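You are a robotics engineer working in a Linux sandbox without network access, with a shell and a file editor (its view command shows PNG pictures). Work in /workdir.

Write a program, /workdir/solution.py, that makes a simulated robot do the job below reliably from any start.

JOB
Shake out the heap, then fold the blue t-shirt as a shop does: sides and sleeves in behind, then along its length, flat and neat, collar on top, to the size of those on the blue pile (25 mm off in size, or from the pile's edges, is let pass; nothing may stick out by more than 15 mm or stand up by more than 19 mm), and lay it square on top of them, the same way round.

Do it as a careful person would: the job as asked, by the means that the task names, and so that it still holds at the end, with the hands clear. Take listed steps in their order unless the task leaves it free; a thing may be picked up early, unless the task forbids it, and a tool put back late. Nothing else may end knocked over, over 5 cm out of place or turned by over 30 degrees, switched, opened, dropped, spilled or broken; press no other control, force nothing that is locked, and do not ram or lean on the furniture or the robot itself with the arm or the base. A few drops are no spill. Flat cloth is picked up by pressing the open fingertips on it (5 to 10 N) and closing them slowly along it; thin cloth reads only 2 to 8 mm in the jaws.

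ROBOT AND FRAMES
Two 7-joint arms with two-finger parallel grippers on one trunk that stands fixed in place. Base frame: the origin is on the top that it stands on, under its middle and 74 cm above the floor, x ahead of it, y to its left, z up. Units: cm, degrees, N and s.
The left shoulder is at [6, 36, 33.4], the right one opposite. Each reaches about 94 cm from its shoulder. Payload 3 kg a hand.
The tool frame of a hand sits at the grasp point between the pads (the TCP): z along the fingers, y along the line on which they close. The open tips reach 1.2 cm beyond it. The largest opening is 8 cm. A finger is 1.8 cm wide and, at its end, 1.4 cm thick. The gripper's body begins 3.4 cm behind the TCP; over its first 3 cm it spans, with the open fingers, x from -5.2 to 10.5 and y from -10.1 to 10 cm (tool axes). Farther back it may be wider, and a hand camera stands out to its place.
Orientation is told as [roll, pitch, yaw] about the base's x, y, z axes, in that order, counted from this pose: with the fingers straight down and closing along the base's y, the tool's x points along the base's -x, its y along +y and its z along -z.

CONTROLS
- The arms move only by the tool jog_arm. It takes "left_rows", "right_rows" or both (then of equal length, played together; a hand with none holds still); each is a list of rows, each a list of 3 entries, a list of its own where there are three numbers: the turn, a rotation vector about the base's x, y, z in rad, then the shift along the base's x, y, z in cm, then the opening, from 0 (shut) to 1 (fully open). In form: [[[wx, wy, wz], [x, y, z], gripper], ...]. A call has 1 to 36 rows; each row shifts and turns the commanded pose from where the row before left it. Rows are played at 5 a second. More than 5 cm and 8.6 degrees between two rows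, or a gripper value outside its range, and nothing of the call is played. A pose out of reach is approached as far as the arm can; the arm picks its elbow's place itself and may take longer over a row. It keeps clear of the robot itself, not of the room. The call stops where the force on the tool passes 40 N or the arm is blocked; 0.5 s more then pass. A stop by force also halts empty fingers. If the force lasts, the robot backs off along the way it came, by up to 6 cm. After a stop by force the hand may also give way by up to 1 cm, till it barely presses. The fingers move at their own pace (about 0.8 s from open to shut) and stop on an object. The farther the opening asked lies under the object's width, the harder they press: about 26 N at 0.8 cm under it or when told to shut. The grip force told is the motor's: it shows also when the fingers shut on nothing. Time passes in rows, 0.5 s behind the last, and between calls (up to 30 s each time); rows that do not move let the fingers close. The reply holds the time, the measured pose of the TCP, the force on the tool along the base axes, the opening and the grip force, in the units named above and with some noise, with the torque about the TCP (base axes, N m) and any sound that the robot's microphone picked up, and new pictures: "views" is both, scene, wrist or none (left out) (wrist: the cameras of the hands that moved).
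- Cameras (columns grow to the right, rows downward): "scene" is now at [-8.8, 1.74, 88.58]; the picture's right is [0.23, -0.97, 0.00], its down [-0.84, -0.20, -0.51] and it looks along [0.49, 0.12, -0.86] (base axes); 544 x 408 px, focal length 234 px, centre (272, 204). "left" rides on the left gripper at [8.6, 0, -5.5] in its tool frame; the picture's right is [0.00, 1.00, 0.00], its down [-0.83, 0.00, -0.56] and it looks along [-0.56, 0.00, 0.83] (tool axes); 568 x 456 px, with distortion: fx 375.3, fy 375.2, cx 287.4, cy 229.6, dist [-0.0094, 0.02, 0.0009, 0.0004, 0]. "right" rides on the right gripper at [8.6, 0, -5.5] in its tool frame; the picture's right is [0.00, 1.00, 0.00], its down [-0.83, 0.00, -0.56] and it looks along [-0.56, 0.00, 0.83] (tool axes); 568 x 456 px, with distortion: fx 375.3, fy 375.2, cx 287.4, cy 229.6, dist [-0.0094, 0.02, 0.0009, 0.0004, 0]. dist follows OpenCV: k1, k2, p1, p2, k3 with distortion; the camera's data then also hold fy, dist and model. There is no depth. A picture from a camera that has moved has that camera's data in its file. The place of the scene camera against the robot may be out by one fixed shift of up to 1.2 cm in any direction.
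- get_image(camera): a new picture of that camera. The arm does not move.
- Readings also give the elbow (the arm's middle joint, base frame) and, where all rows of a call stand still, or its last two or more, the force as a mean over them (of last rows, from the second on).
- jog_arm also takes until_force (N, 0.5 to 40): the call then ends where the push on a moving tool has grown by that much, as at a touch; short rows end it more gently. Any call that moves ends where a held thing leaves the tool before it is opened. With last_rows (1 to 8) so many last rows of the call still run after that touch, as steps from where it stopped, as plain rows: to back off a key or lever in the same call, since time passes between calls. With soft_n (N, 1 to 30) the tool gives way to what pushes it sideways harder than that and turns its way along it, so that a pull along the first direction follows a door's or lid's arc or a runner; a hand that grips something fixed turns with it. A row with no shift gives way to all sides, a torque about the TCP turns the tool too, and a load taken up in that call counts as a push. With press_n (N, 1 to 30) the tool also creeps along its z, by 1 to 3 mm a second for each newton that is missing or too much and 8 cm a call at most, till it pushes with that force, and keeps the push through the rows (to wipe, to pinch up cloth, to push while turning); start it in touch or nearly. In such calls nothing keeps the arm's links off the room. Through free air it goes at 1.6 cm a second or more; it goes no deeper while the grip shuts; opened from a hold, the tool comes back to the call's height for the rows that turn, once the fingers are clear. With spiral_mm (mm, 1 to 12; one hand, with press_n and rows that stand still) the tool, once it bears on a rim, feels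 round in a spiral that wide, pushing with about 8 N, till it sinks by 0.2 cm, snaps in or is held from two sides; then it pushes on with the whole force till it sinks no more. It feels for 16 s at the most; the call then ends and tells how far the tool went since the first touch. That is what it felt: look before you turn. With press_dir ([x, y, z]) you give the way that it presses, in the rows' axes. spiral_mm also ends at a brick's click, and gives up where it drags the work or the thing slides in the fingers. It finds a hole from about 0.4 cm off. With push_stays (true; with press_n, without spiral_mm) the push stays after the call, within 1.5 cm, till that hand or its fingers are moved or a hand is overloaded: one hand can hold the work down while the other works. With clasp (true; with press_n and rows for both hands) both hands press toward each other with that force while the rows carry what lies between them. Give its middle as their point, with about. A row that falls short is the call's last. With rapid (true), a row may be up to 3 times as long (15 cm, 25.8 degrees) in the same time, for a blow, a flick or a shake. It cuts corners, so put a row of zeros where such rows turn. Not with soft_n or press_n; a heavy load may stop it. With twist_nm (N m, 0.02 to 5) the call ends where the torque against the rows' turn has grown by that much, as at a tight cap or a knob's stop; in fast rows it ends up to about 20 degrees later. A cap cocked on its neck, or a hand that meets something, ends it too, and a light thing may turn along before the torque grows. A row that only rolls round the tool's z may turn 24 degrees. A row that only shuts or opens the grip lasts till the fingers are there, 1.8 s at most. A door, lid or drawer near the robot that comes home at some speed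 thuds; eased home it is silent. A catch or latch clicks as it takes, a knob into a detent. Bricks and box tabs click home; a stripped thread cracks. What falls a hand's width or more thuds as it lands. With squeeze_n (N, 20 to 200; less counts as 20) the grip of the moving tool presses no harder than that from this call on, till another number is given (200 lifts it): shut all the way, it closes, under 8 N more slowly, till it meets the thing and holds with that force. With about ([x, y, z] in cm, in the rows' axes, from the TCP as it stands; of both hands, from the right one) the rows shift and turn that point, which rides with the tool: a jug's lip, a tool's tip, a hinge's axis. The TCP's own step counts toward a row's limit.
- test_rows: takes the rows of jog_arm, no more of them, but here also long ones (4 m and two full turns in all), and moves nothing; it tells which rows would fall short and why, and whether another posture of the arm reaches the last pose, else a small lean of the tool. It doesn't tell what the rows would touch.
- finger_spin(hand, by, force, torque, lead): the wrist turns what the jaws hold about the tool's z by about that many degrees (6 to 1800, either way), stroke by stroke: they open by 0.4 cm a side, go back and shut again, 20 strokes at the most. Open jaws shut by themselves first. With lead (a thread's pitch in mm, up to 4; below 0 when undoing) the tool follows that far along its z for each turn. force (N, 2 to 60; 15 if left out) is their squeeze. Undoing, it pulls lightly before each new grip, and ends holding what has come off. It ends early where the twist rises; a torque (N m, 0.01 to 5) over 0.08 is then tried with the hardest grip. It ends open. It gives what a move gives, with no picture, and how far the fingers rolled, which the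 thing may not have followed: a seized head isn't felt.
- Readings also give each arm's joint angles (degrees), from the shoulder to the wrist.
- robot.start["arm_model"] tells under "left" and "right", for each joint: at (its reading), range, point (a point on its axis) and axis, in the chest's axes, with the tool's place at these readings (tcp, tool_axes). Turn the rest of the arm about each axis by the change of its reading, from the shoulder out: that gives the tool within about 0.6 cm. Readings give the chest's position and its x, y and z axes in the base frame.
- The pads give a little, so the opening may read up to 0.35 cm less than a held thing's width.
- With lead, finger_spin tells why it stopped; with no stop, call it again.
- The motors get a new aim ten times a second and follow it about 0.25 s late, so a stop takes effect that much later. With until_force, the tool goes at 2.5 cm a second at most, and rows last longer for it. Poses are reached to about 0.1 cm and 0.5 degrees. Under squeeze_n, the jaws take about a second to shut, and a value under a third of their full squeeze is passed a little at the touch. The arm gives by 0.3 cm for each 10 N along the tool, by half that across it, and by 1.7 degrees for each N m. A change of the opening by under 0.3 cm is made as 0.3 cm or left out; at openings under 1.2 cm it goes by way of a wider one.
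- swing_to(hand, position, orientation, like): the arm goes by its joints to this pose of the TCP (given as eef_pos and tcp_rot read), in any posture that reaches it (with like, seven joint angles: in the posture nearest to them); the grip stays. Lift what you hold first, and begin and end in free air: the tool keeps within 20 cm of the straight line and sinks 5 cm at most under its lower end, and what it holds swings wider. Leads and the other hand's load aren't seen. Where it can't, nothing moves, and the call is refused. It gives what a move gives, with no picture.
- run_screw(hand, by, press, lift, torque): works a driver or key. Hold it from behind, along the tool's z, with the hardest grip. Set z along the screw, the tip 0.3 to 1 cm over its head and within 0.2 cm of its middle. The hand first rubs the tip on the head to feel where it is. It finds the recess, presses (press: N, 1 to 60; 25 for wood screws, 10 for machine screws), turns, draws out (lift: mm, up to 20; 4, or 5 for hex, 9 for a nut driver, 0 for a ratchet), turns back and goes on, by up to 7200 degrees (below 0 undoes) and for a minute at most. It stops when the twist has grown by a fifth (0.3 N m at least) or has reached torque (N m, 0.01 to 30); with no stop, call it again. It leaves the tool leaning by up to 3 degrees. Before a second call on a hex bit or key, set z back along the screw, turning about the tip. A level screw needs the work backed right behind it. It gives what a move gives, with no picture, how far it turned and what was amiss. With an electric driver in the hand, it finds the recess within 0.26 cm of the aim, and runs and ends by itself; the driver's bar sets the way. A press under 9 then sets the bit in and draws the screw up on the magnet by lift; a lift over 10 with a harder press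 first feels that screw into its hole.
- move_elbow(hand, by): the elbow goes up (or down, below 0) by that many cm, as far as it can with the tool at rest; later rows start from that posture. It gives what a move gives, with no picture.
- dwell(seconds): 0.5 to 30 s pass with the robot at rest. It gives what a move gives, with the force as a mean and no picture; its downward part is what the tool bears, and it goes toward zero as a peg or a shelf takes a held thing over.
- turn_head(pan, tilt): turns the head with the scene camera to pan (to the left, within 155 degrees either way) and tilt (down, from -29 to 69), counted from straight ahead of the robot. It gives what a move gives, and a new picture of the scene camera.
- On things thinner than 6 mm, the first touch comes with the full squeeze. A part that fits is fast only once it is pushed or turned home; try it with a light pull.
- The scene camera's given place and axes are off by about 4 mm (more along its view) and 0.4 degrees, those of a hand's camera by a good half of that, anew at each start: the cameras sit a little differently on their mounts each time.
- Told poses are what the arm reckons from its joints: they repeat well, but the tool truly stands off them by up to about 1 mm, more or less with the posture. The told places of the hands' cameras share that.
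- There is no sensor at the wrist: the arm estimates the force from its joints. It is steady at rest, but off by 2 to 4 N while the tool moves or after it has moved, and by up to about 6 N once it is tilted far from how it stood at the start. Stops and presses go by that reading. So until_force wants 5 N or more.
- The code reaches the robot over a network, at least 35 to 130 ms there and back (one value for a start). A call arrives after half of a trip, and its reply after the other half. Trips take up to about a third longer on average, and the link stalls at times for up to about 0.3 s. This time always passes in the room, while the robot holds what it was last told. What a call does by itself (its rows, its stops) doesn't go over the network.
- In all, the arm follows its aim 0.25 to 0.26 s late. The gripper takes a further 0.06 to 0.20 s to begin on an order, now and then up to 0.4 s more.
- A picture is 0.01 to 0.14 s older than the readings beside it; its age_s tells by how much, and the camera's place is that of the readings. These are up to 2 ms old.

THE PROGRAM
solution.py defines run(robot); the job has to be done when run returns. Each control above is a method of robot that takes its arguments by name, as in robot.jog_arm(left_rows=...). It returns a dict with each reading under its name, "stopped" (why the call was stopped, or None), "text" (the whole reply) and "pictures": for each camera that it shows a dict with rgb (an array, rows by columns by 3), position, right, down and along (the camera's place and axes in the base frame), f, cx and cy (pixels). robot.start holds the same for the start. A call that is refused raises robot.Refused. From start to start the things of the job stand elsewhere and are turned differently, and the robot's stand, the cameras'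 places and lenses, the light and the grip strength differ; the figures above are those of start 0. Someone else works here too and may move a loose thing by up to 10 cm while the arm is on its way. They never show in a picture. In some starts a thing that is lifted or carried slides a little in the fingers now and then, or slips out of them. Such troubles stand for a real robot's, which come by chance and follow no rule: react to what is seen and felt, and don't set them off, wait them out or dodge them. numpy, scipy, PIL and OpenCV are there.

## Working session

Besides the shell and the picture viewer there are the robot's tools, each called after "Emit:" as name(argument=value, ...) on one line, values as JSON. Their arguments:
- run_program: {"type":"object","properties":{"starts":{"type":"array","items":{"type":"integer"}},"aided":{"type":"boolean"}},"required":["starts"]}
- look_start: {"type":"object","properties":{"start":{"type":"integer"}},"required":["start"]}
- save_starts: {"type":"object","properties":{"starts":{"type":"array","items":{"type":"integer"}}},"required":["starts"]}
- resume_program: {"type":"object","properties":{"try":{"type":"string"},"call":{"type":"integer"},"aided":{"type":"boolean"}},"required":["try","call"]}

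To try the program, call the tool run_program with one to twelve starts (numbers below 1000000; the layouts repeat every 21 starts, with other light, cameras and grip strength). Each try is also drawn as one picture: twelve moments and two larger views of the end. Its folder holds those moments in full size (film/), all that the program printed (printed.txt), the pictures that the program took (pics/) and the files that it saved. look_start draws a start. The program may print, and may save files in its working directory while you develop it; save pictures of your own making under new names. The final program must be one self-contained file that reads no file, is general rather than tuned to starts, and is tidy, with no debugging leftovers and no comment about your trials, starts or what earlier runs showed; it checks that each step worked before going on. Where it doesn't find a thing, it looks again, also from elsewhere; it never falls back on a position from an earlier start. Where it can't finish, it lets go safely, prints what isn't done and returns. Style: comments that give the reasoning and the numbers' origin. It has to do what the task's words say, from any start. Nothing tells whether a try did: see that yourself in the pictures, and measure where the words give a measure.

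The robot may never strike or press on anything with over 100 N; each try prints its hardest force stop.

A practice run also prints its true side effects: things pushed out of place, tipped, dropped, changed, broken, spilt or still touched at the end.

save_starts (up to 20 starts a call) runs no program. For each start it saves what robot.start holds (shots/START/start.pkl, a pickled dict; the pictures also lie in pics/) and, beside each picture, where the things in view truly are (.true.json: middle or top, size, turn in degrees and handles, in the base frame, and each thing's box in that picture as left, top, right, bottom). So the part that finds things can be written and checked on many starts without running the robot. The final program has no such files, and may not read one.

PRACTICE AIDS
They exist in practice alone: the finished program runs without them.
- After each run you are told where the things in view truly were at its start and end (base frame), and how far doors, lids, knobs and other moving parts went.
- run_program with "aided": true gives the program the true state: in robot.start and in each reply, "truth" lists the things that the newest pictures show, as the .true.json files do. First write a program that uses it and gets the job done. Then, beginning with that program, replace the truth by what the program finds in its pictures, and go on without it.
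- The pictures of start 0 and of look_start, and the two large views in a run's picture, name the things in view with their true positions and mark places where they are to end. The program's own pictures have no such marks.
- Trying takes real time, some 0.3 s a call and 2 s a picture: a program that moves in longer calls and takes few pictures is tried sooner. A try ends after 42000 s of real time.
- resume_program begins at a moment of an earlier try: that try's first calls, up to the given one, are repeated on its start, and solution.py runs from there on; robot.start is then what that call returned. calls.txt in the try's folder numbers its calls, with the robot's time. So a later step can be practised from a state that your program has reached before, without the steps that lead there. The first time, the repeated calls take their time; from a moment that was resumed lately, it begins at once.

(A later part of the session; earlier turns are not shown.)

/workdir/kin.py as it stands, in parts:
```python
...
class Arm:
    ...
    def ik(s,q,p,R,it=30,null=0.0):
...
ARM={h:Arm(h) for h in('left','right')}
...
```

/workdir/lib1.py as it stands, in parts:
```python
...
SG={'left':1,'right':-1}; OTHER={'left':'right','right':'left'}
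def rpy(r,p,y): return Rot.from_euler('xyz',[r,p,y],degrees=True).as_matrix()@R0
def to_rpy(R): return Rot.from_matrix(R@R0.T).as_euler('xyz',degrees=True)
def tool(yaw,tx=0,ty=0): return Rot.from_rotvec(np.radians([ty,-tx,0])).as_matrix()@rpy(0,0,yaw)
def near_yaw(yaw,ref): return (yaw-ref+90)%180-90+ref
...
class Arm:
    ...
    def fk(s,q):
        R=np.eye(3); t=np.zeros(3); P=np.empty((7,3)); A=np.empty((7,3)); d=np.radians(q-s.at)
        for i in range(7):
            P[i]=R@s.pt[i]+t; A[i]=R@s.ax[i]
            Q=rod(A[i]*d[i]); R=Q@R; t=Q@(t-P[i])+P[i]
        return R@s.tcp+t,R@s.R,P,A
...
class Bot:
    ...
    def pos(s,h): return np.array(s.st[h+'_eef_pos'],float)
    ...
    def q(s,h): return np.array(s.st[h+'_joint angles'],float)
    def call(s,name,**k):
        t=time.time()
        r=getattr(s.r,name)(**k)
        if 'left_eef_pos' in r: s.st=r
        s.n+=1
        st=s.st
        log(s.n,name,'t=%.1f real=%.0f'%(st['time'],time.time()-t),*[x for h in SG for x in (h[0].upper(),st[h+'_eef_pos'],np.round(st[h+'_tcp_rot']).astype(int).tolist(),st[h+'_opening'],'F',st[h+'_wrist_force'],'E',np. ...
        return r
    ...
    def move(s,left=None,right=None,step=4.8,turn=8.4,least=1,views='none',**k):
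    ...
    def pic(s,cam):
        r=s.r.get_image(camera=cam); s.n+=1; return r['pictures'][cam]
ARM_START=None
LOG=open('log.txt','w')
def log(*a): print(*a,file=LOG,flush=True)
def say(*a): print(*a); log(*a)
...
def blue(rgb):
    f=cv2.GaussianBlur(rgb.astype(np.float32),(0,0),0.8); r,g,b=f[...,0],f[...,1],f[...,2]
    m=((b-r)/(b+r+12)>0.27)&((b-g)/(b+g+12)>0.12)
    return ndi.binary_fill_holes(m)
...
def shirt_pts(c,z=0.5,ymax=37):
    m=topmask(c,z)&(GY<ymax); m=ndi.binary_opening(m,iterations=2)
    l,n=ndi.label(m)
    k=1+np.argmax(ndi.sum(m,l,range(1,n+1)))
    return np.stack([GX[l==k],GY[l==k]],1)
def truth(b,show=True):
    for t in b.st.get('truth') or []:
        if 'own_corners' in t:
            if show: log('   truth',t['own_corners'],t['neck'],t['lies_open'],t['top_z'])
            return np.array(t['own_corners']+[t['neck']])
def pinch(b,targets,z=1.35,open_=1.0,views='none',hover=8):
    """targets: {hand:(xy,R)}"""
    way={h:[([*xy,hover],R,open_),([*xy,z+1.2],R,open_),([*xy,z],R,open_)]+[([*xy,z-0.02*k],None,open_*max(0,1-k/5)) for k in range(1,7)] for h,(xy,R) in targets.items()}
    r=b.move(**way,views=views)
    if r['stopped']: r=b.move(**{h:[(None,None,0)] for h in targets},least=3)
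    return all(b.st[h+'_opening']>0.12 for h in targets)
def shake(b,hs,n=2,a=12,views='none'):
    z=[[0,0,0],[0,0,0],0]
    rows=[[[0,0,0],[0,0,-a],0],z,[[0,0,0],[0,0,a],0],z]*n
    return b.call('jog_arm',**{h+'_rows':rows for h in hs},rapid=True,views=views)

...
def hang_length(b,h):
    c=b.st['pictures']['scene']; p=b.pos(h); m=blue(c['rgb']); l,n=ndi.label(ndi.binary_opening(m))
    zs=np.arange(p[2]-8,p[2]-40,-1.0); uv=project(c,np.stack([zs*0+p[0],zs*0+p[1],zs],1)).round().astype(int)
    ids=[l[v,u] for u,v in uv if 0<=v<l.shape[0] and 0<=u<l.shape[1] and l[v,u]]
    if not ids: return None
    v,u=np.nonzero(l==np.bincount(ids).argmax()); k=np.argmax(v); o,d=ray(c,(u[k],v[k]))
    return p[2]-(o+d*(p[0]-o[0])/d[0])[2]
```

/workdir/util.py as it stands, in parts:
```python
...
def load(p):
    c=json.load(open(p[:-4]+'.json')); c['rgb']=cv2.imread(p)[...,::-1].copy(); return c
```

```bash
cd /workdir && python3 - <<'E'
import pickle
S=pickle.load(open('shots/0/start.pkl','rb'))
print(S['arm_model']['right']['range'])
d={}
for s in range(20):
    S=pickle.load(open(f'shots/{s}/start.pkl','rb')); d[int(round(S['left_eef_pos'][0]*100))]=s
print(d)
E
cat > exp6.py <<'E'
FAST=dict(rapid=True,step=9,turn=16)
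STARTS={5316: 0}
def up(h,tx=0,ty=0): return tool(-SG[h]*90,tx,-SG[h]*ty)
def both(f): return {h:f(h) for h in SG}
def holds(b,hs=SG): return all(b.st[h+'_opening']>0.12 for h in hs)
def save(name,im): cv2.imwrite(name+'.png',im)
def print_share(c,ymax=37):
    m=blue(c['rgb']); l,n=ndi.label(ndi.binary_opening(m))
    sizes=ndi.sum(m,l,range(1,n+1)); m=ndi.binary_erosion(l==1+np.argmax(sizes),iterations=2)
    f=c['rgb'].astype(float); r=f[...,0]
    return float(np.mean(r[m]>2.0*np.median(r[m])+15))
def overview(b,name):
    b.move(left=([51,-4,50],rpy(0,34,0),1),right=([45,-34,32],up('right',-15),1),views='both'); truth(b)
    return b.st['pictures']['left']
def diagonal(b):
    b.move(left=([48,12,42],rpy(0,34,0),1),right=([47,-33,36],tool(90),1))
    b.call('turn_head',pan=0,tilt=55)
    P=shirt_pts(b.pic('left'),1.0,ymax=30); c=P.mean(0)
    ok=P[:,0]<52
    tip=P[ok][np.argmax(np.linalg.norm(P[ok]-c,axis=1))]; d=(tip-c)/np.linalg.norm(tip-c)
    yaw=near_yaw(np.degrees(np.arctan2(d[1],d[0])),-45)
    h='right' if b.var%2 else 'left'
    if h=='right':
        yaw=near_yaw(yaw,45); b.move(left=([47,38,40],tool(-90),1))
    say('first',h,tip,yaw)
    b.move(**{h:([*(tip-2.5*d),22],tool(yaw),1)})
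    if not pinch(b,{h:(tip-2.5*d,tool(yaw))},z=1.5): return say('missed')
    for k in range(4):
        s=SG[h]; o=OTHER[h]
        p=b.pos(h)
        way={h:[([max(p[0],36),p[1]*0.7,35],None,0),([42,-s*11,77],tool(-s*90,15,-s*65),0)]}
        way[o]=[(None,None,1),([47,-s*33,36],tool(s*90),1)]
        b.move(**way,**FAST)
        shake(b,[h],n=2 if k==0 else 1,views='scene'); T=truth(b)
        L=hang_length(b,h); say('hang',L and round(L,1),round(77-T[:,2].min(),1))
        L=min(L or 60,76)
        b.move(**{h:[([42,-s*11,L+2],tool(-s*90,10,-s*55),0),([44,s*36,max(L-30,12)],tool(-s*90,0,-s*10),0)],o:[(None,None,1),([44,-s*20,30],tool(s*90,0,-s*10),1)]},views='both'); truth(b)
        P=shirt_pts(b.st['pictures'][o],ymax=33)
        P=P[P[:,0]<56]
        tip=P[np.argmax(-s*P[:,1])]
        near=P[np.linalg.norm(P-tip,axis=1)<7]; d=tip-near.mean(0); d/=np.linalg.norm(d)
        yaw=near_yaw(np.degrees(np.arctan2(-d[1],-d[0])),s*90)
        dist=np.linalg.norm(np.r_[tip,0]-b.pos(h))
        say('tail',tip,round(yaw),'dist %.1f'%dist)
        if not pinch(b,{o:(tip-2.5*d,tool(yaw))},views='both'): return say('missed')
        T=truth(b)
        held={x:int(np.argmin(np.linalg.norm(T[:4]-b.pos(x),axis=1))) for x in SG}; off={x:float(np.linalg.norm(T[held[x]]-b.pos(x)).round(1)) for x in SG}; say('held',held,off)
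        if sorted(held.values()) in ([0,2],[1,3]) and max(off.values())<7: return max(dist,62)
        h=o
def side_hold(b,w):
    b.move(**both(lambda h:[([42,-1+SG[h]*w/2,52],up(h,-10,10),0)]),views='scene'); truth(b)
    shake(b,SG,n=1,a=8)
    b.move(**both(lambda h:([25,-1+SG[h]*w/2,48],up(h,-42,10),0)),views='scene'); truth(b)
    b.move(**both(lambda h:[([45,-1+SG[h]*w/2,26],up(h,-20,10),0),([65,-1+SG[h]*w/2,8],up(h,0,10),0)]),views='scene'); T=truth(b)
    if not holds(b): return say('lost')
    P=shirt_pts(b.st['pictures']['scene'],ymax=30); apex=P[np.argmin(P[:,0])]
    held={x:int(np.argmin(np.linalg.norm(T[:4]-b.pos(x),axis=1))) for x in SG}
    sl=[h for h in SG if held[h]>1][0]; hem=OTHER[sl]
    say('apex',apex,'sleeve hand',sl,'true',T[5-held[sl]])
    b.move(**{sl:[(None,None,1),(b.pos(sl)+[0,0,10],None,1),([36,0,36],tool(-SG[sl]*90,-15,SG[sl]*8),1)]},views='both'); T=truth(b)
    P=shirt_pts(b.st['pictures'][sl],ymax=30); g=P[np.argmin(P[:,0])]; t=T[5-held[sl]][:2]
    say('apex wrist',g)
    if np.linalg.norm(g-t)>3: g=t
    near=P[np.linalg.norm(P-g,axis=1)<6]
    d=g-near.mean(0); d/=np.linalg.norm(d); yaw=near_yaw(np.degrees(np.arctan2(d[1],d[0])),-SG[sl]*45)
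    if not pinch(b,{sl:(g-2.5*d,tool(yaw))},views='scene'): return say('missed')
    truth(b)
    return sl
def spread(b,sl,yc=-4):
    hem=OTHER[sl]; lead={hem:0,sl:8}
    y=lambda h,w:yc+SG[hem]*31+(SG[sl]*w if h==sl else 0)
    b.move(**both(lambda h:[([44,y(h,42),60+lead[h]],up(h,0,20),0)]),views='scene'); truth(b)
    shake(b,SG,n=1,a=10)
    b.move(**{sl:([44,y(sl,62),60+lead[sl]],None,0)},until_force=5,step=1,views='scene'); T=truth(b)
    w=b.pos('left')[1]-b.pos('right')[1]; say('span %.1f'%w,b.st['left_wrist_force'],b.st['right_wrist_force']); w-=2.5
    if not holds(b): return say('lost')
    b.move(**{sl:([44,y(sl,w),60+lead[sl]],None,0)})
    shake(b,SG,n=1,a=10,views='scene'); T=truth(b)
    top=int(np.argmin(np.linalg.norm(T[:4]-b.pos(sl),axis=1)))
    share=print_share(b.st['pictures']['scene']); say('print %.3f'%share,'sleeve',top,sl)
    return share>0.012,{h:y(h,w) for h in SG},lead
def swap(b,sl):
    hem=OTHER[sl]; s=SG[sl]
    X={sl:52,hem:29}
    b.move(**both(lambda h:[([40.5+(X[h]-40.5)*0.7,-s*16+SG[h]*9,60],tool(-SG[h]*90+SG[h]*45,0,0),0),([X[h],-s*20,56],tool(0,-20 if h==hem else 0),0),([X[h],-s*16,30],tool(0,-20 if h==hem else 0),0),([X[h],s*10,2.5],tool(0),0)]),views='scene'); truth(b)
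    b.move(**both(lambda h:[(None,None,1),(b.pos(h)+[0,0,12],None,1),([X[h],SG[h]*22,26],tool(0,-20 if h==hem else 0),1),([X[OTHER[h]],SG[h]*22,26],tool(0,-20 if h==sl else 0),1)]),views='both'); truth(b)
    if not pinch(b,both(lambda h:([X[OTHER[h]],s*9],tool(0))),views='scene'): return say('missed')
    truth(b)
    b.move(**both(lambda h:([X[OTHER[h]],0,45],tool(0,-20 if h==sl else 0),0)))
    b.move(**both(lambda h:([40.5+(X[OTHER[h]]-40.5)*0.7,SG[h]*12,55],tool(-SG[h]*45),0)))
    return hem
def lay_face_up(b,y,lead):
    b.move(**both(lambda h:[([27,y[h],55+lead[h]],up(h,-40,10),0),([28,y[h],24+lead[h]],up(h,-40,5),0),([45,y[h],9+lead[h]],up(h,-30),0),([54+lead[h],y[h],3],up(h,-20),0)]),views='scene'); truth(b)
    b.move(**both(lambda h:[(None,None,0.6),(None,None,0.6),(b.pos(h)+[3,0,4],None,0.6),(b.pos(h)+[3,0,16],None,0.6)]))
def fold_line(b,sl,flap=9.0):
    c=overview(b,'flat'); P=shirt_pts(c,0.3,ymax=32); s=SG[sl]
    hem_y=np.min(s*P[P[:,0]>42][:,1])
    ys=s*(hem_y+np.arange(5,30,1.0)); xs=np.array([P[np.abs(P[:,1]-v)<0.3][:,0].max() for v in ys])
    k=np.polyfit(ys,xs,1); say('seam',k.round(2),'rms %.2f'%np.std(xs-np.polyval(k,ys)))
    u=np.array([k[0],1])/np.hypot(k[0],1); n=np.array([u[1],-u[0]]); o=np.array([k[1],0])-n*flap
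    t=(P-o)@u; t=t[np.abs((P-o)@n)<0.6]
    say('line',o+u*t.min(),o+u*t.max(),'length %.1f'%(t.max()-t.min()))
    return {'right':o+u*t.min(),'left':o+u*t.max()},u
def tuck(b,ends,u,width=27):
    a=np.degrees(np.arctan2(u[1],u[0]))-90
    op=(1.0,0.6,0.75)[b.var//2%3]
    pts=both(lambda h:ends[h]-SG[h]*u*1.8)
    b.move(**both(lambda h:([*pts[h],25],tool(-SG[h]*90+a),op)))
    if not pinch(b,both(lambda h:(pts[h],tool(-SG[h]*90+a))),open_=op,views='both'): return say('missed')
    truth(b); say('line pinch',op,b.st['left_opening'],b.st['right_opening'])
    w=np.linalg.norm(pts['left']-pts['right']); y=both(lambda h:-4+SG[h]*w/2)
    b.move(**both(lambda h:[([38,y[h],25],up(h,-15),0),([54,y[h],54],up(h),0)]),views='scene'); truth(b)
    xb=55.5-width
    b.move(**both(lambda h:[([xb+8,y[h],37],up(h,-25),0),([xb-2,y[h],width],up(h,-40),0)]),views='scene'); truth(b)
    b.move(**both(lambda h:[([xb+4,y[h],width-7],up(h,-40),0),([xb+width-9,y[h],6],up(h,-30),0),([xb+width,y[h],2.6],up(h,-25),0)]),views='scene'); truth(b)
    if not holds(b): return say('lost')
    b.move(**both(lambda h:[(None,None,0.4),(None,None,0.4),(b.pos(h)+[2,0,2],None,0.4),(b.pos(h)+[4,0,14],None,0.4)]))
    return True
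def halve(b,sl,length=34.3):
    c=overview(b,'strip'); P=shirt_pts(c,0.6,ymax=32); s=SG[sl]
    yf=s*(np.max(s*P[:,1])-length); xs=P[np.abs(P[:,1]-yf)<1][:,0]
    say('strip y %.1f %.1f'%(P[:,1].min(),P[:,1].max()),'x at',[(float(P[np.abs(P[:,1]-v)<0.5][:,0].min()),float(P[np.abs(P[:,1]-v)<0.5][:,0].max())) for v in (-24,-14,-4,6,16)])
    near='right' if s>0 else 'left'; far=OTHER[near]
    X={near:xs.min()+1.5,far:xs.max()-1.5}; w=X[far]-X[near]; xc=(X[far]+X[near])/2
    op=(1.0,0.6,0.75)[b.var//2%3]
    b.move(**both(lambda h:([X[h],yf+SG[h]*10,28],tool(0,-15 if h==near else 0),op)))
    if not pinch(b,both(lambda h:([X[h],yf],tool(0))),z=1.5,open_=op,views='both'): return say('missed')
    truth(b); say('middle pinch',b.st['left_opening'],b.st['right_opening'],b.st['left_wrist_force'],b.st['right_wrist_force'])
    def at(h,x,y,z,a,lean=0):
        r=(w/2 if h==far else -w/2); return ([x+r*np.cos(np.radians(a)),y+r*np.sin(np.radians(a)),z],tool(a,lean),0)
    b.move(**both(lambda h:at(h,xc,yf,41,0)),views='scene'); truth(b)
    b.move(**both(lambda h:[at(h,xc,0,41,s*a,-a/3) for a in (22,45,68,90)]),views='scene'); truth(b)
    b.move(**both(lambda h:at(h,46,0,38,s*90,-30)),views='scene'); truth(b)
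    v=(6,9,12)[b.var%3]
    b.move(**both(lambda h:[at(h,28,0,37,s*90,-35),at(h,28,0,37-v,s*90,-35),at(h,44,0,10,s*90,-30),at(h,54,0,3,s*90,-25)]),rapid=True,step=v+0.1,turn=25,views='scene'); truth(b)
    if not holds(b): return say('lost')
    b.move(**both(lambda h:[(None,None,0.5),(None,None,0.5),(b.pos(h)+[2,0,2],None,0.5),(b.pos(h)+[4,0,14],None,0.5)]))
    b.move(**both(lambda h:([48,SG[h]*25,30],tool(0),1)))
    overview(b,'packet')
def run(robot):
    b=Bot(robot)
    b.var=STARTS.get(int(round(b.pos('left')[0]*100)),0)
    w=diagonal(b)
    if not w: return
    sl=side_hold(b,w)
    if not sl: return
    r=spread(b,sl)
    if r and not r[0]:
        sl=swap(b,sl); r=sl and spread(b,sl)
    if not r: return
    lay_face_up(b,*r[1:])
    if tuck(b,*fold_line(b,sl)): halve(b,sl)
E
```

```text
[[-164.0, 164.0], [-99.0, 99.0], [-164.0, 164.0], [6.0, 174.0], [-164.0, 164.0], [-33.0, 179.0], [-209.0, 119.0]]
{5316: 0, 5567: 1, 6576: 2, 6187: 3, 6064: 4, 6138: 5, 5168: 6, 6096: 7, 5847: 8, 5280: 9, 6496: 10, 5956: 11, 5262: 12, 6441: 13, 6216: 14, 5380: 15, 5102: 16, 6396: 17, 5414: 18, 5636: 19}
```

```bash
cd /workdir && sed -i 's/^STARTS=.*/STARTS={5316: 0, 5567: 1, 6576: 2, 6187: 3, 6064: 4, 6138: 5, 5168: 6, 6096: 7, 5847: 8, 5280: 9, 6496: 10, 5956: 11, 5262: 12, 6441: 13, 6216: 14, 5380: 15, 5102: 16, 6396: 17, 5414: 18, 5636: 19}/' exp6.py && cat > mock.py <<'E'
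"""Kinematic dry run: checks a program's moves for reach, elbow place and row limits."""
import numpy as np, pickle, copy
from kin import *
class Refused(Exception): pass
def segdist(a,b,c,d):
    t=np.linspace(0,1,9)[:,None]; return np.linalg.norm((a+(b-a)*t)[:,None]-(c+(d-c)*t)[None],axis=2).min()
class Mock:
    Refused=Refused
    def __init__(s,st=None,quiet=False):
        s.start=st or pickle.load(open('/workdir/shots/0/start.pkl','rb')); s.t=0; s.quiet=quiet
        s.q={h:np.array(s.start[h+'_joint angles'],float) for h in ARM}
        s.g={h:s.start[h+'_opening']/8 for h in ARM}
    def state(s):
        r=dict(s.start); r['time']=s.t; r['stopped']=None; r['text']=''
        for h,a in ARM.items():
            p,R,P,_=a.fk(s.q[h]); r[h+'_eef_pos']=np.round(p,1).tolist(); r[h+'_tcp_rot']=np.round(to_rpy(R),1).tolist(); r[h+'_opening']=max(0.4,s.g[h]*8); r[h+'_joint angles']=s.q[h].tolist(); r[h+'_elbow']=P[3].tolist()
        return r
    def gap(s):
        S={}
        for h,a in ARM.items():
            p,R,P,_=a.fk(s.q[h]); z=R[:,2]; y=R[:,1]; x=R[:,0]
            S[h]=[(P[3],P[4],6),(P[4],P[6],6.5),(P[6],p-z*10,5),(p-z*7-y*7.5,p-z*7+y*7.5,3.2),(p-z*7,p-z*6+x*8.6,2.5),(p-z*3,p,1.5),(P[1],P[3],7),(P[0]*[1,1,0],P[0],8.5)]
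        return min(segdist(a,b,c,d)-r-t for a,b,r in S['left'] for c,d,t in S['right'])
    def jog_arm(s,left_rows=None,right_rows=None,rapid=False,**k):
        R_={h:r for h,r in(('left',left_rows),('right',right_rows)) if r is not None}
        cur={h:ARM[h].fk(s.q[h])[:2] for h in R_}; worst={h:0 for h in R_}; E={h:[] for h in R_}; Q={h:[] for h in R_}; gap=99
        n=len(left_rows or right_rows); assert 1<=n<=36 and all(len(r)==n for r in R_.values())
        for i in range(n):
            for h,rows in R_.items():
                w,d,g=rows[i]; p,R=cur[h]
                assert np.linalg.norm(d)<=5*(3 if rapid else 1) and np.degrees(np.linalg.norm(w))<=8.6*(3 if rapid else 1) and 0<=g<=1
                p=p+d; R=Rot.from_rotvec(w).as_matrix()@R; s.g[h]=g; cur[h]=(p,R)
                s.q[h],e,er,P=ARM[h].ik(s.q[h],p,R); worst[h]=max(worst[h],e,er/3); E[h]+=[P[3],P[4]]; Q[h].append(s.q[h])
            gap=min(gap,s.gap())
        for h in R_:
            e=np.array(E[h]); q=np.array(Q[h])
            flags=('SHORT %.1f '%worst[h] if worst[h]>0.3 else '')+('WALL ' if e[:,0].min()<-12 or e[::2,1].min()<-42 or e[:,1].min()<-44 else '')+('GAP %.1f '%gap if gap<3 else '')+('Q6 ' if q[:,5].min()<8 else '')
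            if flags or not s.quiet: print('   t=%.0f'%s.t,h,np.round(cur[h][0]),'q',np.round(s.q[h]).astype(int),'min x %.0f min y %.0f q4 %.0f'%(e[:,0].min(),e[:,1].min(),q[:,3].max()),flags)
        s.t+=0.2*n+0.6
        return s.state()
    def swing_to(s,hand,position,orientation,like=None):
        if not s.quiet: print('   swing',hand,np.round(np.array(like)).astype(int))
        s.q[hand]=ARM[hand].ik(like,np.array(position),rpy(*orientation))[0]; s.t+=1.5; return s.state()
    def move_elbow(s,hand,by): s.t+=1; return s.state()
    def test_rows(s,**k): return {'text':''}
    def get_image(s,camera): return s.state()
    def turn_head(s,**k): s.t+=1.3; return s.state()
    def dwell(s,seconds): s.t+=seconds; return s.state()
E
cat > /tmp/d6.py <<'E'
import sys; sys.path.insert(0,'/workdir')
from mock import Mock
src=open('/workdir/lib1.py').read().replace("open('log.txt','w')","open('/tmp/log.txt','w')")+open('/workdir/exp6.py').read()
exec(src)
def blob(x0,x1,y0,y1):
    X,Y=np.meshgrid(np.arange(x0,x1,.25),np.arange(y0,y1,.25)); return np.stack([X.ravel(),Y.ravel()],1)
def disc(c,r):
    P=blob(c[0]-r,c[0]+r,c[1]-r,c[1]+r); return P[np.linalg.norm(P-c,axis=1)<r]
for var,wrong in ((0,0),(1,1),(0,1)):
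    print('=== var',var,wrong)
    b=Bot(Mock(quiet=True)); b.var=var
    s=-1 if var%2 else 1; sl='left' if s>0 else 'right'
    Q=[np.r_[disc((44,10),9),[[30,18]]],disc((42,-s*6),5),disc((26,-s*12),5),disc((26,-s*12),5),disc((26,-s*12),5)]
    shirt_pts=lambda *a,**k:Q.pop(0)
    hang_length=lambda b,h:72
    def truth(b,show=True):
        T=np.zeros((5,3)); T[2]=b.pos(sl); T[0]=b.pos(OTHER[sl]); T[3]=[21,-s*12,0]; T[1]=[99,0,0]; return T
    S=[0.0,0.05] if wrong else [0.05]
    print_share=lambda c:S.pop(0)
    w=diagonal(b); print('t',b.st['time']); sl=side_hold(b,72); print('t',b.st['time'])
    _m=b.move
    def mv(**k):
        if 'until_force' in k:
            h=[x for x in SG if x in k][0]; k[h]=(np.array(k[h][0])-[0,SG[h]*11,0],None,0)
        return _m(**k)
    b.move=mv
    r=spread(b,sl)
    if not r[0]: print('swap'); sl=swap(b,sl); r=spread(b,sl)
    print('lay',b.st['time']); lay_face_up(b,*r[1:])
    Q[:]=[blob(25,54,-35,27),blob(28.5,55.5,-35,27)]
    print('tuck',b.st['time']); tuck(b,*fold_line(b,sl)); print('halve',b.st['time']); halve(b,sl); print('t',b.st['time'])
E
python3 /tmp/d6.py; grep -c posture /tmp/log.txt
```

```text
=== var 0 0
first left [30. 18.] -29.744881296942253
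   t=6 left [32. 17.  1.] q [ 34  18  -4 164 -24  -3  24] min x 1 min y 21 q4 170 Q6 
hang 72 77.0
tail [ 40.5  -10.75] 72 dist 62.9
held {'left': 2, 'right': 0} {'left': 0.0, 'right': 0.0}
t 21.700000000000003
apex [ 21.25 -13.5 ] sleeve hand left true [ 21. -12.   0.]
apex wrist [ 21.25 -13.5 ]
t 39.5
span 51.0 [0.0, 0.0, 0.0] [0.0, 0.0, 0.0]
print 0.050 sleeve 2 left
lay 49.29999999999999
tuck 56.29999999999999
seam [ 0.   53.75] rms 0.00
line [ 44.75 -35.  ] [44.75 26.75] length 61.8
   t=61 left [45. 25. 25.] q [-23  99 -11   6  84 165 -19] min x 33 min y 7 q4 6 SHORT 35.2 
   t=65 left [45. 25.  1.] q [-24  99 -10   6  67 159 -35] min x 33 min y 44 q4 6 SHORT 33.4 
   t=65 right [ 45. -33.   1.] q [  2  22   1 155  -5   4 -82] min x 3 min y -36 q4 158 Q6 
line pinch 1.0 0.4 0.4
   t=70 left [54. 25. 54.] q [ -8  99  -9   6  82 171 -14] min x 33 min y 36 q4 6 SHORT 35.0 
   t=74 left [27. 25. 27.] q [164   5  97   6 125 101 118] min x -62 min y -13 q4 6 SHORT 84.4 WALL 
   t=79 left [56. 25.  3.] q [164  99  84   6  92  61 119] min x -63 min y 20 q4 6 SHORT 140.7 WALL 
   t=87 left [-78.  18.  47.] q [164  91  85   6  79  54 119] min x -63 min y 20 q4 6 SHORT 6.7 WALL 
halve 88.7
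   t=90 left [51. -4. 50.] q [164  99  79   6  86  92 119] min x -63 min y 20 q4 6 SHORT 128.5 WALL 
strip y -35.0 26.8 x at [(28.5, 55.25), (28.5, 55.25), (28.5, 55.25), (28.5, 55.25), (28.5, 55.25)]
   t=98 left [54.  2. 28.] q [164  99  78   6  87  95 119] min x -63 min y 20 q4 6 SHORT 129.5 WALL 
   t=106 left [54. -8.  1.] q [164  99  71   6  89  96 119] min x -63 min y 20 q4 6 SHORT 136.8 WALL 
   t=114 left [-73.  26.  40.] q [164  99  71   6  89  96 119] min x -62 min y 21 q4 6 WALL 
middle pinch 0.4 0.4 [0.0, 0.0, 0.0] [0.0, 0.0, 0.0]
   t=117 left [54. -8. 41.] q [164  99   6   6  91 100 119] min x -61 min y 17 q4 6 SHORT 134.7 WALL 
   t=126 left [43. 12. 41.] q [  2  99  -1   6  92 130 119] min x -59 min y -33 q4 6 SHORT 60.7 WALL GAP -12.9 
   t=126 right [ 40. -12.  41.] q [ 20  -9   8 116  14  98 -56] min x -9 min y -36 q4 139 GAP -12.9 
   t=134 left [66. 12. 20.] q [  3  99   4   6  97 122 119] min x 36 min y 32 q4 6 SHORT 6.0 
   t=135 left [46. 12. 38.] q [  0  99  -1   6  89 132 119] min x 36 min y 32 q4 6 SHORT 29.1 
   t=138 left [54. 12.  3.] q [-24  99 -16   6  74 136 119] min x 33 min y 8 q4 6 SHORT 43.2 
   t=142 left [70. 44. 24.] q [-35  78  40  31  26 128 119] min x 33 min y 49 q4 31 SHORT 2.9 
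t 150.10000000000008
=== var 1 1
first right [30. 18.] -29.744881296942253
hang 72 77.0
tail [40.5  10.75] -72 dist 62.9
held {'left': 0, 'right': 2} {'left': 0.0, 'right': 0.0}
t 27.6
apex [21.25 10.5 ] sleeve hand right true [21. 12.  0.]
apex wrist [21.25 10.5 ]
t 44.400000000000006
span 51.0 [0.0, 0.0, 0.0] [0.0, 0.0, 0.0]
print 0.000 sleeve 2 right
swap
   t=57 left [ 29. -10.   3.] q [ 39  32  20 131 -30  22  85] min x -8 min y -1 q4 154 GAP 1.8 
   t=57 right [ 52. -10.   3.] q [ 32  30  -2 129   3  20  27] min x 3 min y -33 q4 129 SHORT 4.3 GAP 1.8 
   t=64 right [ 29. -22.  26.] q [ 31 -35  -5 161   6  72  24] min x -3 min y -42 q4 161 WALL 
   t=70 right [29. -9.  1.] q [ 31  21   7 157 -48   3  86] min x -5 min y -36 q4 166 Q6 
   t=75 left [52.  0. 45.] q [12  4 28 96 -2 80 39] min x 15 min y -1 q4 111 GAP 2.5 
   t=75 right [29. -0. 45.] q [  0 -23  42 117  27  97  37] min x -3 min y -31 q4 160 GAP 2.5 
span 51.0 [0.0, 0.0, 0.0] [0.0, 0.0, 0.0]
print 0.050 sleeve 2 left
lay 88.39999999999999
tuck 95.39999999999999
seam [ 0.   53.75] rms 0.00
line [ 44.75 -35.  ] [44.75 26.75] length 61.8
   t=101 left [45. 25.  1.] q [ 21  23  -3 152  11   6 -82] min x 7 min y 26 q4 156 Q6 
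   t=101 right [ 45. -33.   1.] q [  6  22  -1 154   6   4 -90] min x 6 min y -37 q4 158 Q6 
line pinch 1.0 0.4 0.4
halve 114.39999999999999
strip y -35.0 26.8 x at [(28.5, 55.25), (28.5, 55.25), (28.5, 55.25), (28.5, 55.25), (28.5, 55.25)]
middle pinch 0.4 0.4 [0.0, 0.0, 0.0] [0.0, 0.0, 0.0]
   t=126 right [30. -8. 41.] q [ -7 -50  43 138  31  84  20] min x -14 min y -28 q4 158 WALL 
t 146.6
=== var 0 1
first left [30. 18.] -29.744881296942253
   t=6 left [32. 17.  1.] q [ 34  18  -4 164 -24  -3  24] min x 1 min y 21 q4 170 Q6 
hang 72 77.0
tail [ 40.5  -10.75] 72 dist 62.9
held {'left': 2, 'right': 0} {'left': 0.0, 'right': 0.0}
t 21.700000000000003
apex [ 21.25 -13.5 ] sleeve hand left true [ 21. -12.   0.]
apex wrist [ 21.25 -13.5 ]
t 39.5
span 51.0 [0.0, 0.0, 0.0] [0.0, 0.0, 0.0]
print 0.000 sleeve 2 left
swap
   t=51 left [52. 10.  2.] q [ 34  31  -3 129   5  20  26] min x 7 min y -12 q4 129 SHORT 4.1 GAP 1.9 
   t=51 right [29. 10.  3.] q [-52 -57 120 126  75  49  17] min x -11 min y -39 q4 150 GAP 1.9 
   t=61 left [29.  9.  1.] q [ 47  20   0 160 -11   0  58] min x -2 min y 16 q4 167 Q6 
   t=65 left [29.  0. 45.] q [ 28 -17  19 117  20  93  44] min x 1 min y 6 q4 161 GAP 2.1 
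   t=65 right [52. -0. 45.] q [-78 -10 111  96   9  80  32] min x 12 min y -26 q4 110 GAP 2.1 
span 51.0 [0.0, 0.0, 0.0] [0.0, 0.0, 0.0]
print 0.050 sleeve 2 right
lay 78.3
tuck 85.3
seam [-0.   53.75] rms 0.00
line [ 44.75 -35.  ] [44.75 26.75] length 61.8
   t=94 right [ 45. -33.   1.] q [ -4  22   4 154 -20   4 -71] min x 5 min y -37 q4 158 Q6 
line pinch 1.0 0.4 0.4
halve 108.8
strip y -35.0 26.8 x at [(28.5, 55.25), (28.5, 55.25), (28.5, 55.25), (28.5, 55.25), (28.5, 55.25)]
   t=113 left [30.  9. 28.] q [ 14  99  -6   6  96 165 113] min x 35 min y 12 q4 6 SHORT 32.9 
   t=117 left [30. -1.  1.] q [ 19  99 -11   6  62 157  94] min x 34 min y 8 q4 6 SHORT 32.9 GAP -8.3 
   t=117 right [54. -1.  1.] q [ 12  42  23 113 -32  30  57] min x 16 min y -32 q4 124 GAP -8.3 
middle pinch 0.4 0.4 [0.0, 0.0, 0.0] [0.0, 0.0, 0.0]
   t=124 left [30. -1. 41.] q [ 39  99  -5   6  74 174 115] min x 30 min y -8 q4 6 SHORT 34.5 GAP -7.5 
   t=124 right [54. -1. 41.] q [ -2   7  41 100  -5  75  40] min x 16 min y -31 q4 117 GAP -7.5 
   t=127 left [42. 12. 41.] q [ 18  99   0   6  91 172  17] min x 30 min y -7 q4 6 SHORT 32.9 
   t=133 left [46. 12. 38.] q [ 15  99  -2   6  79 170   2] min x 34 min y 13 q4 6 SHORT 24.7 
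   t=137 left [54. 12.  3.] q [-164  -99   97    6   94  103  -13] min x -29 min y -29 q4 6 SHORT 120.3 WALL GAP -1.5 
   t=137 right [ 54. -12.   3.] q [  6  40  19 109  -3  56 115] min x -1 min y -33 q4 141 GAP -1.5 
   t=141 left [78. 17. 14.] q [-158  -99   39   29  150  125  -15] min x 37 min y 19 q4 29 SHORT 2.1 
t 151.5
46
```

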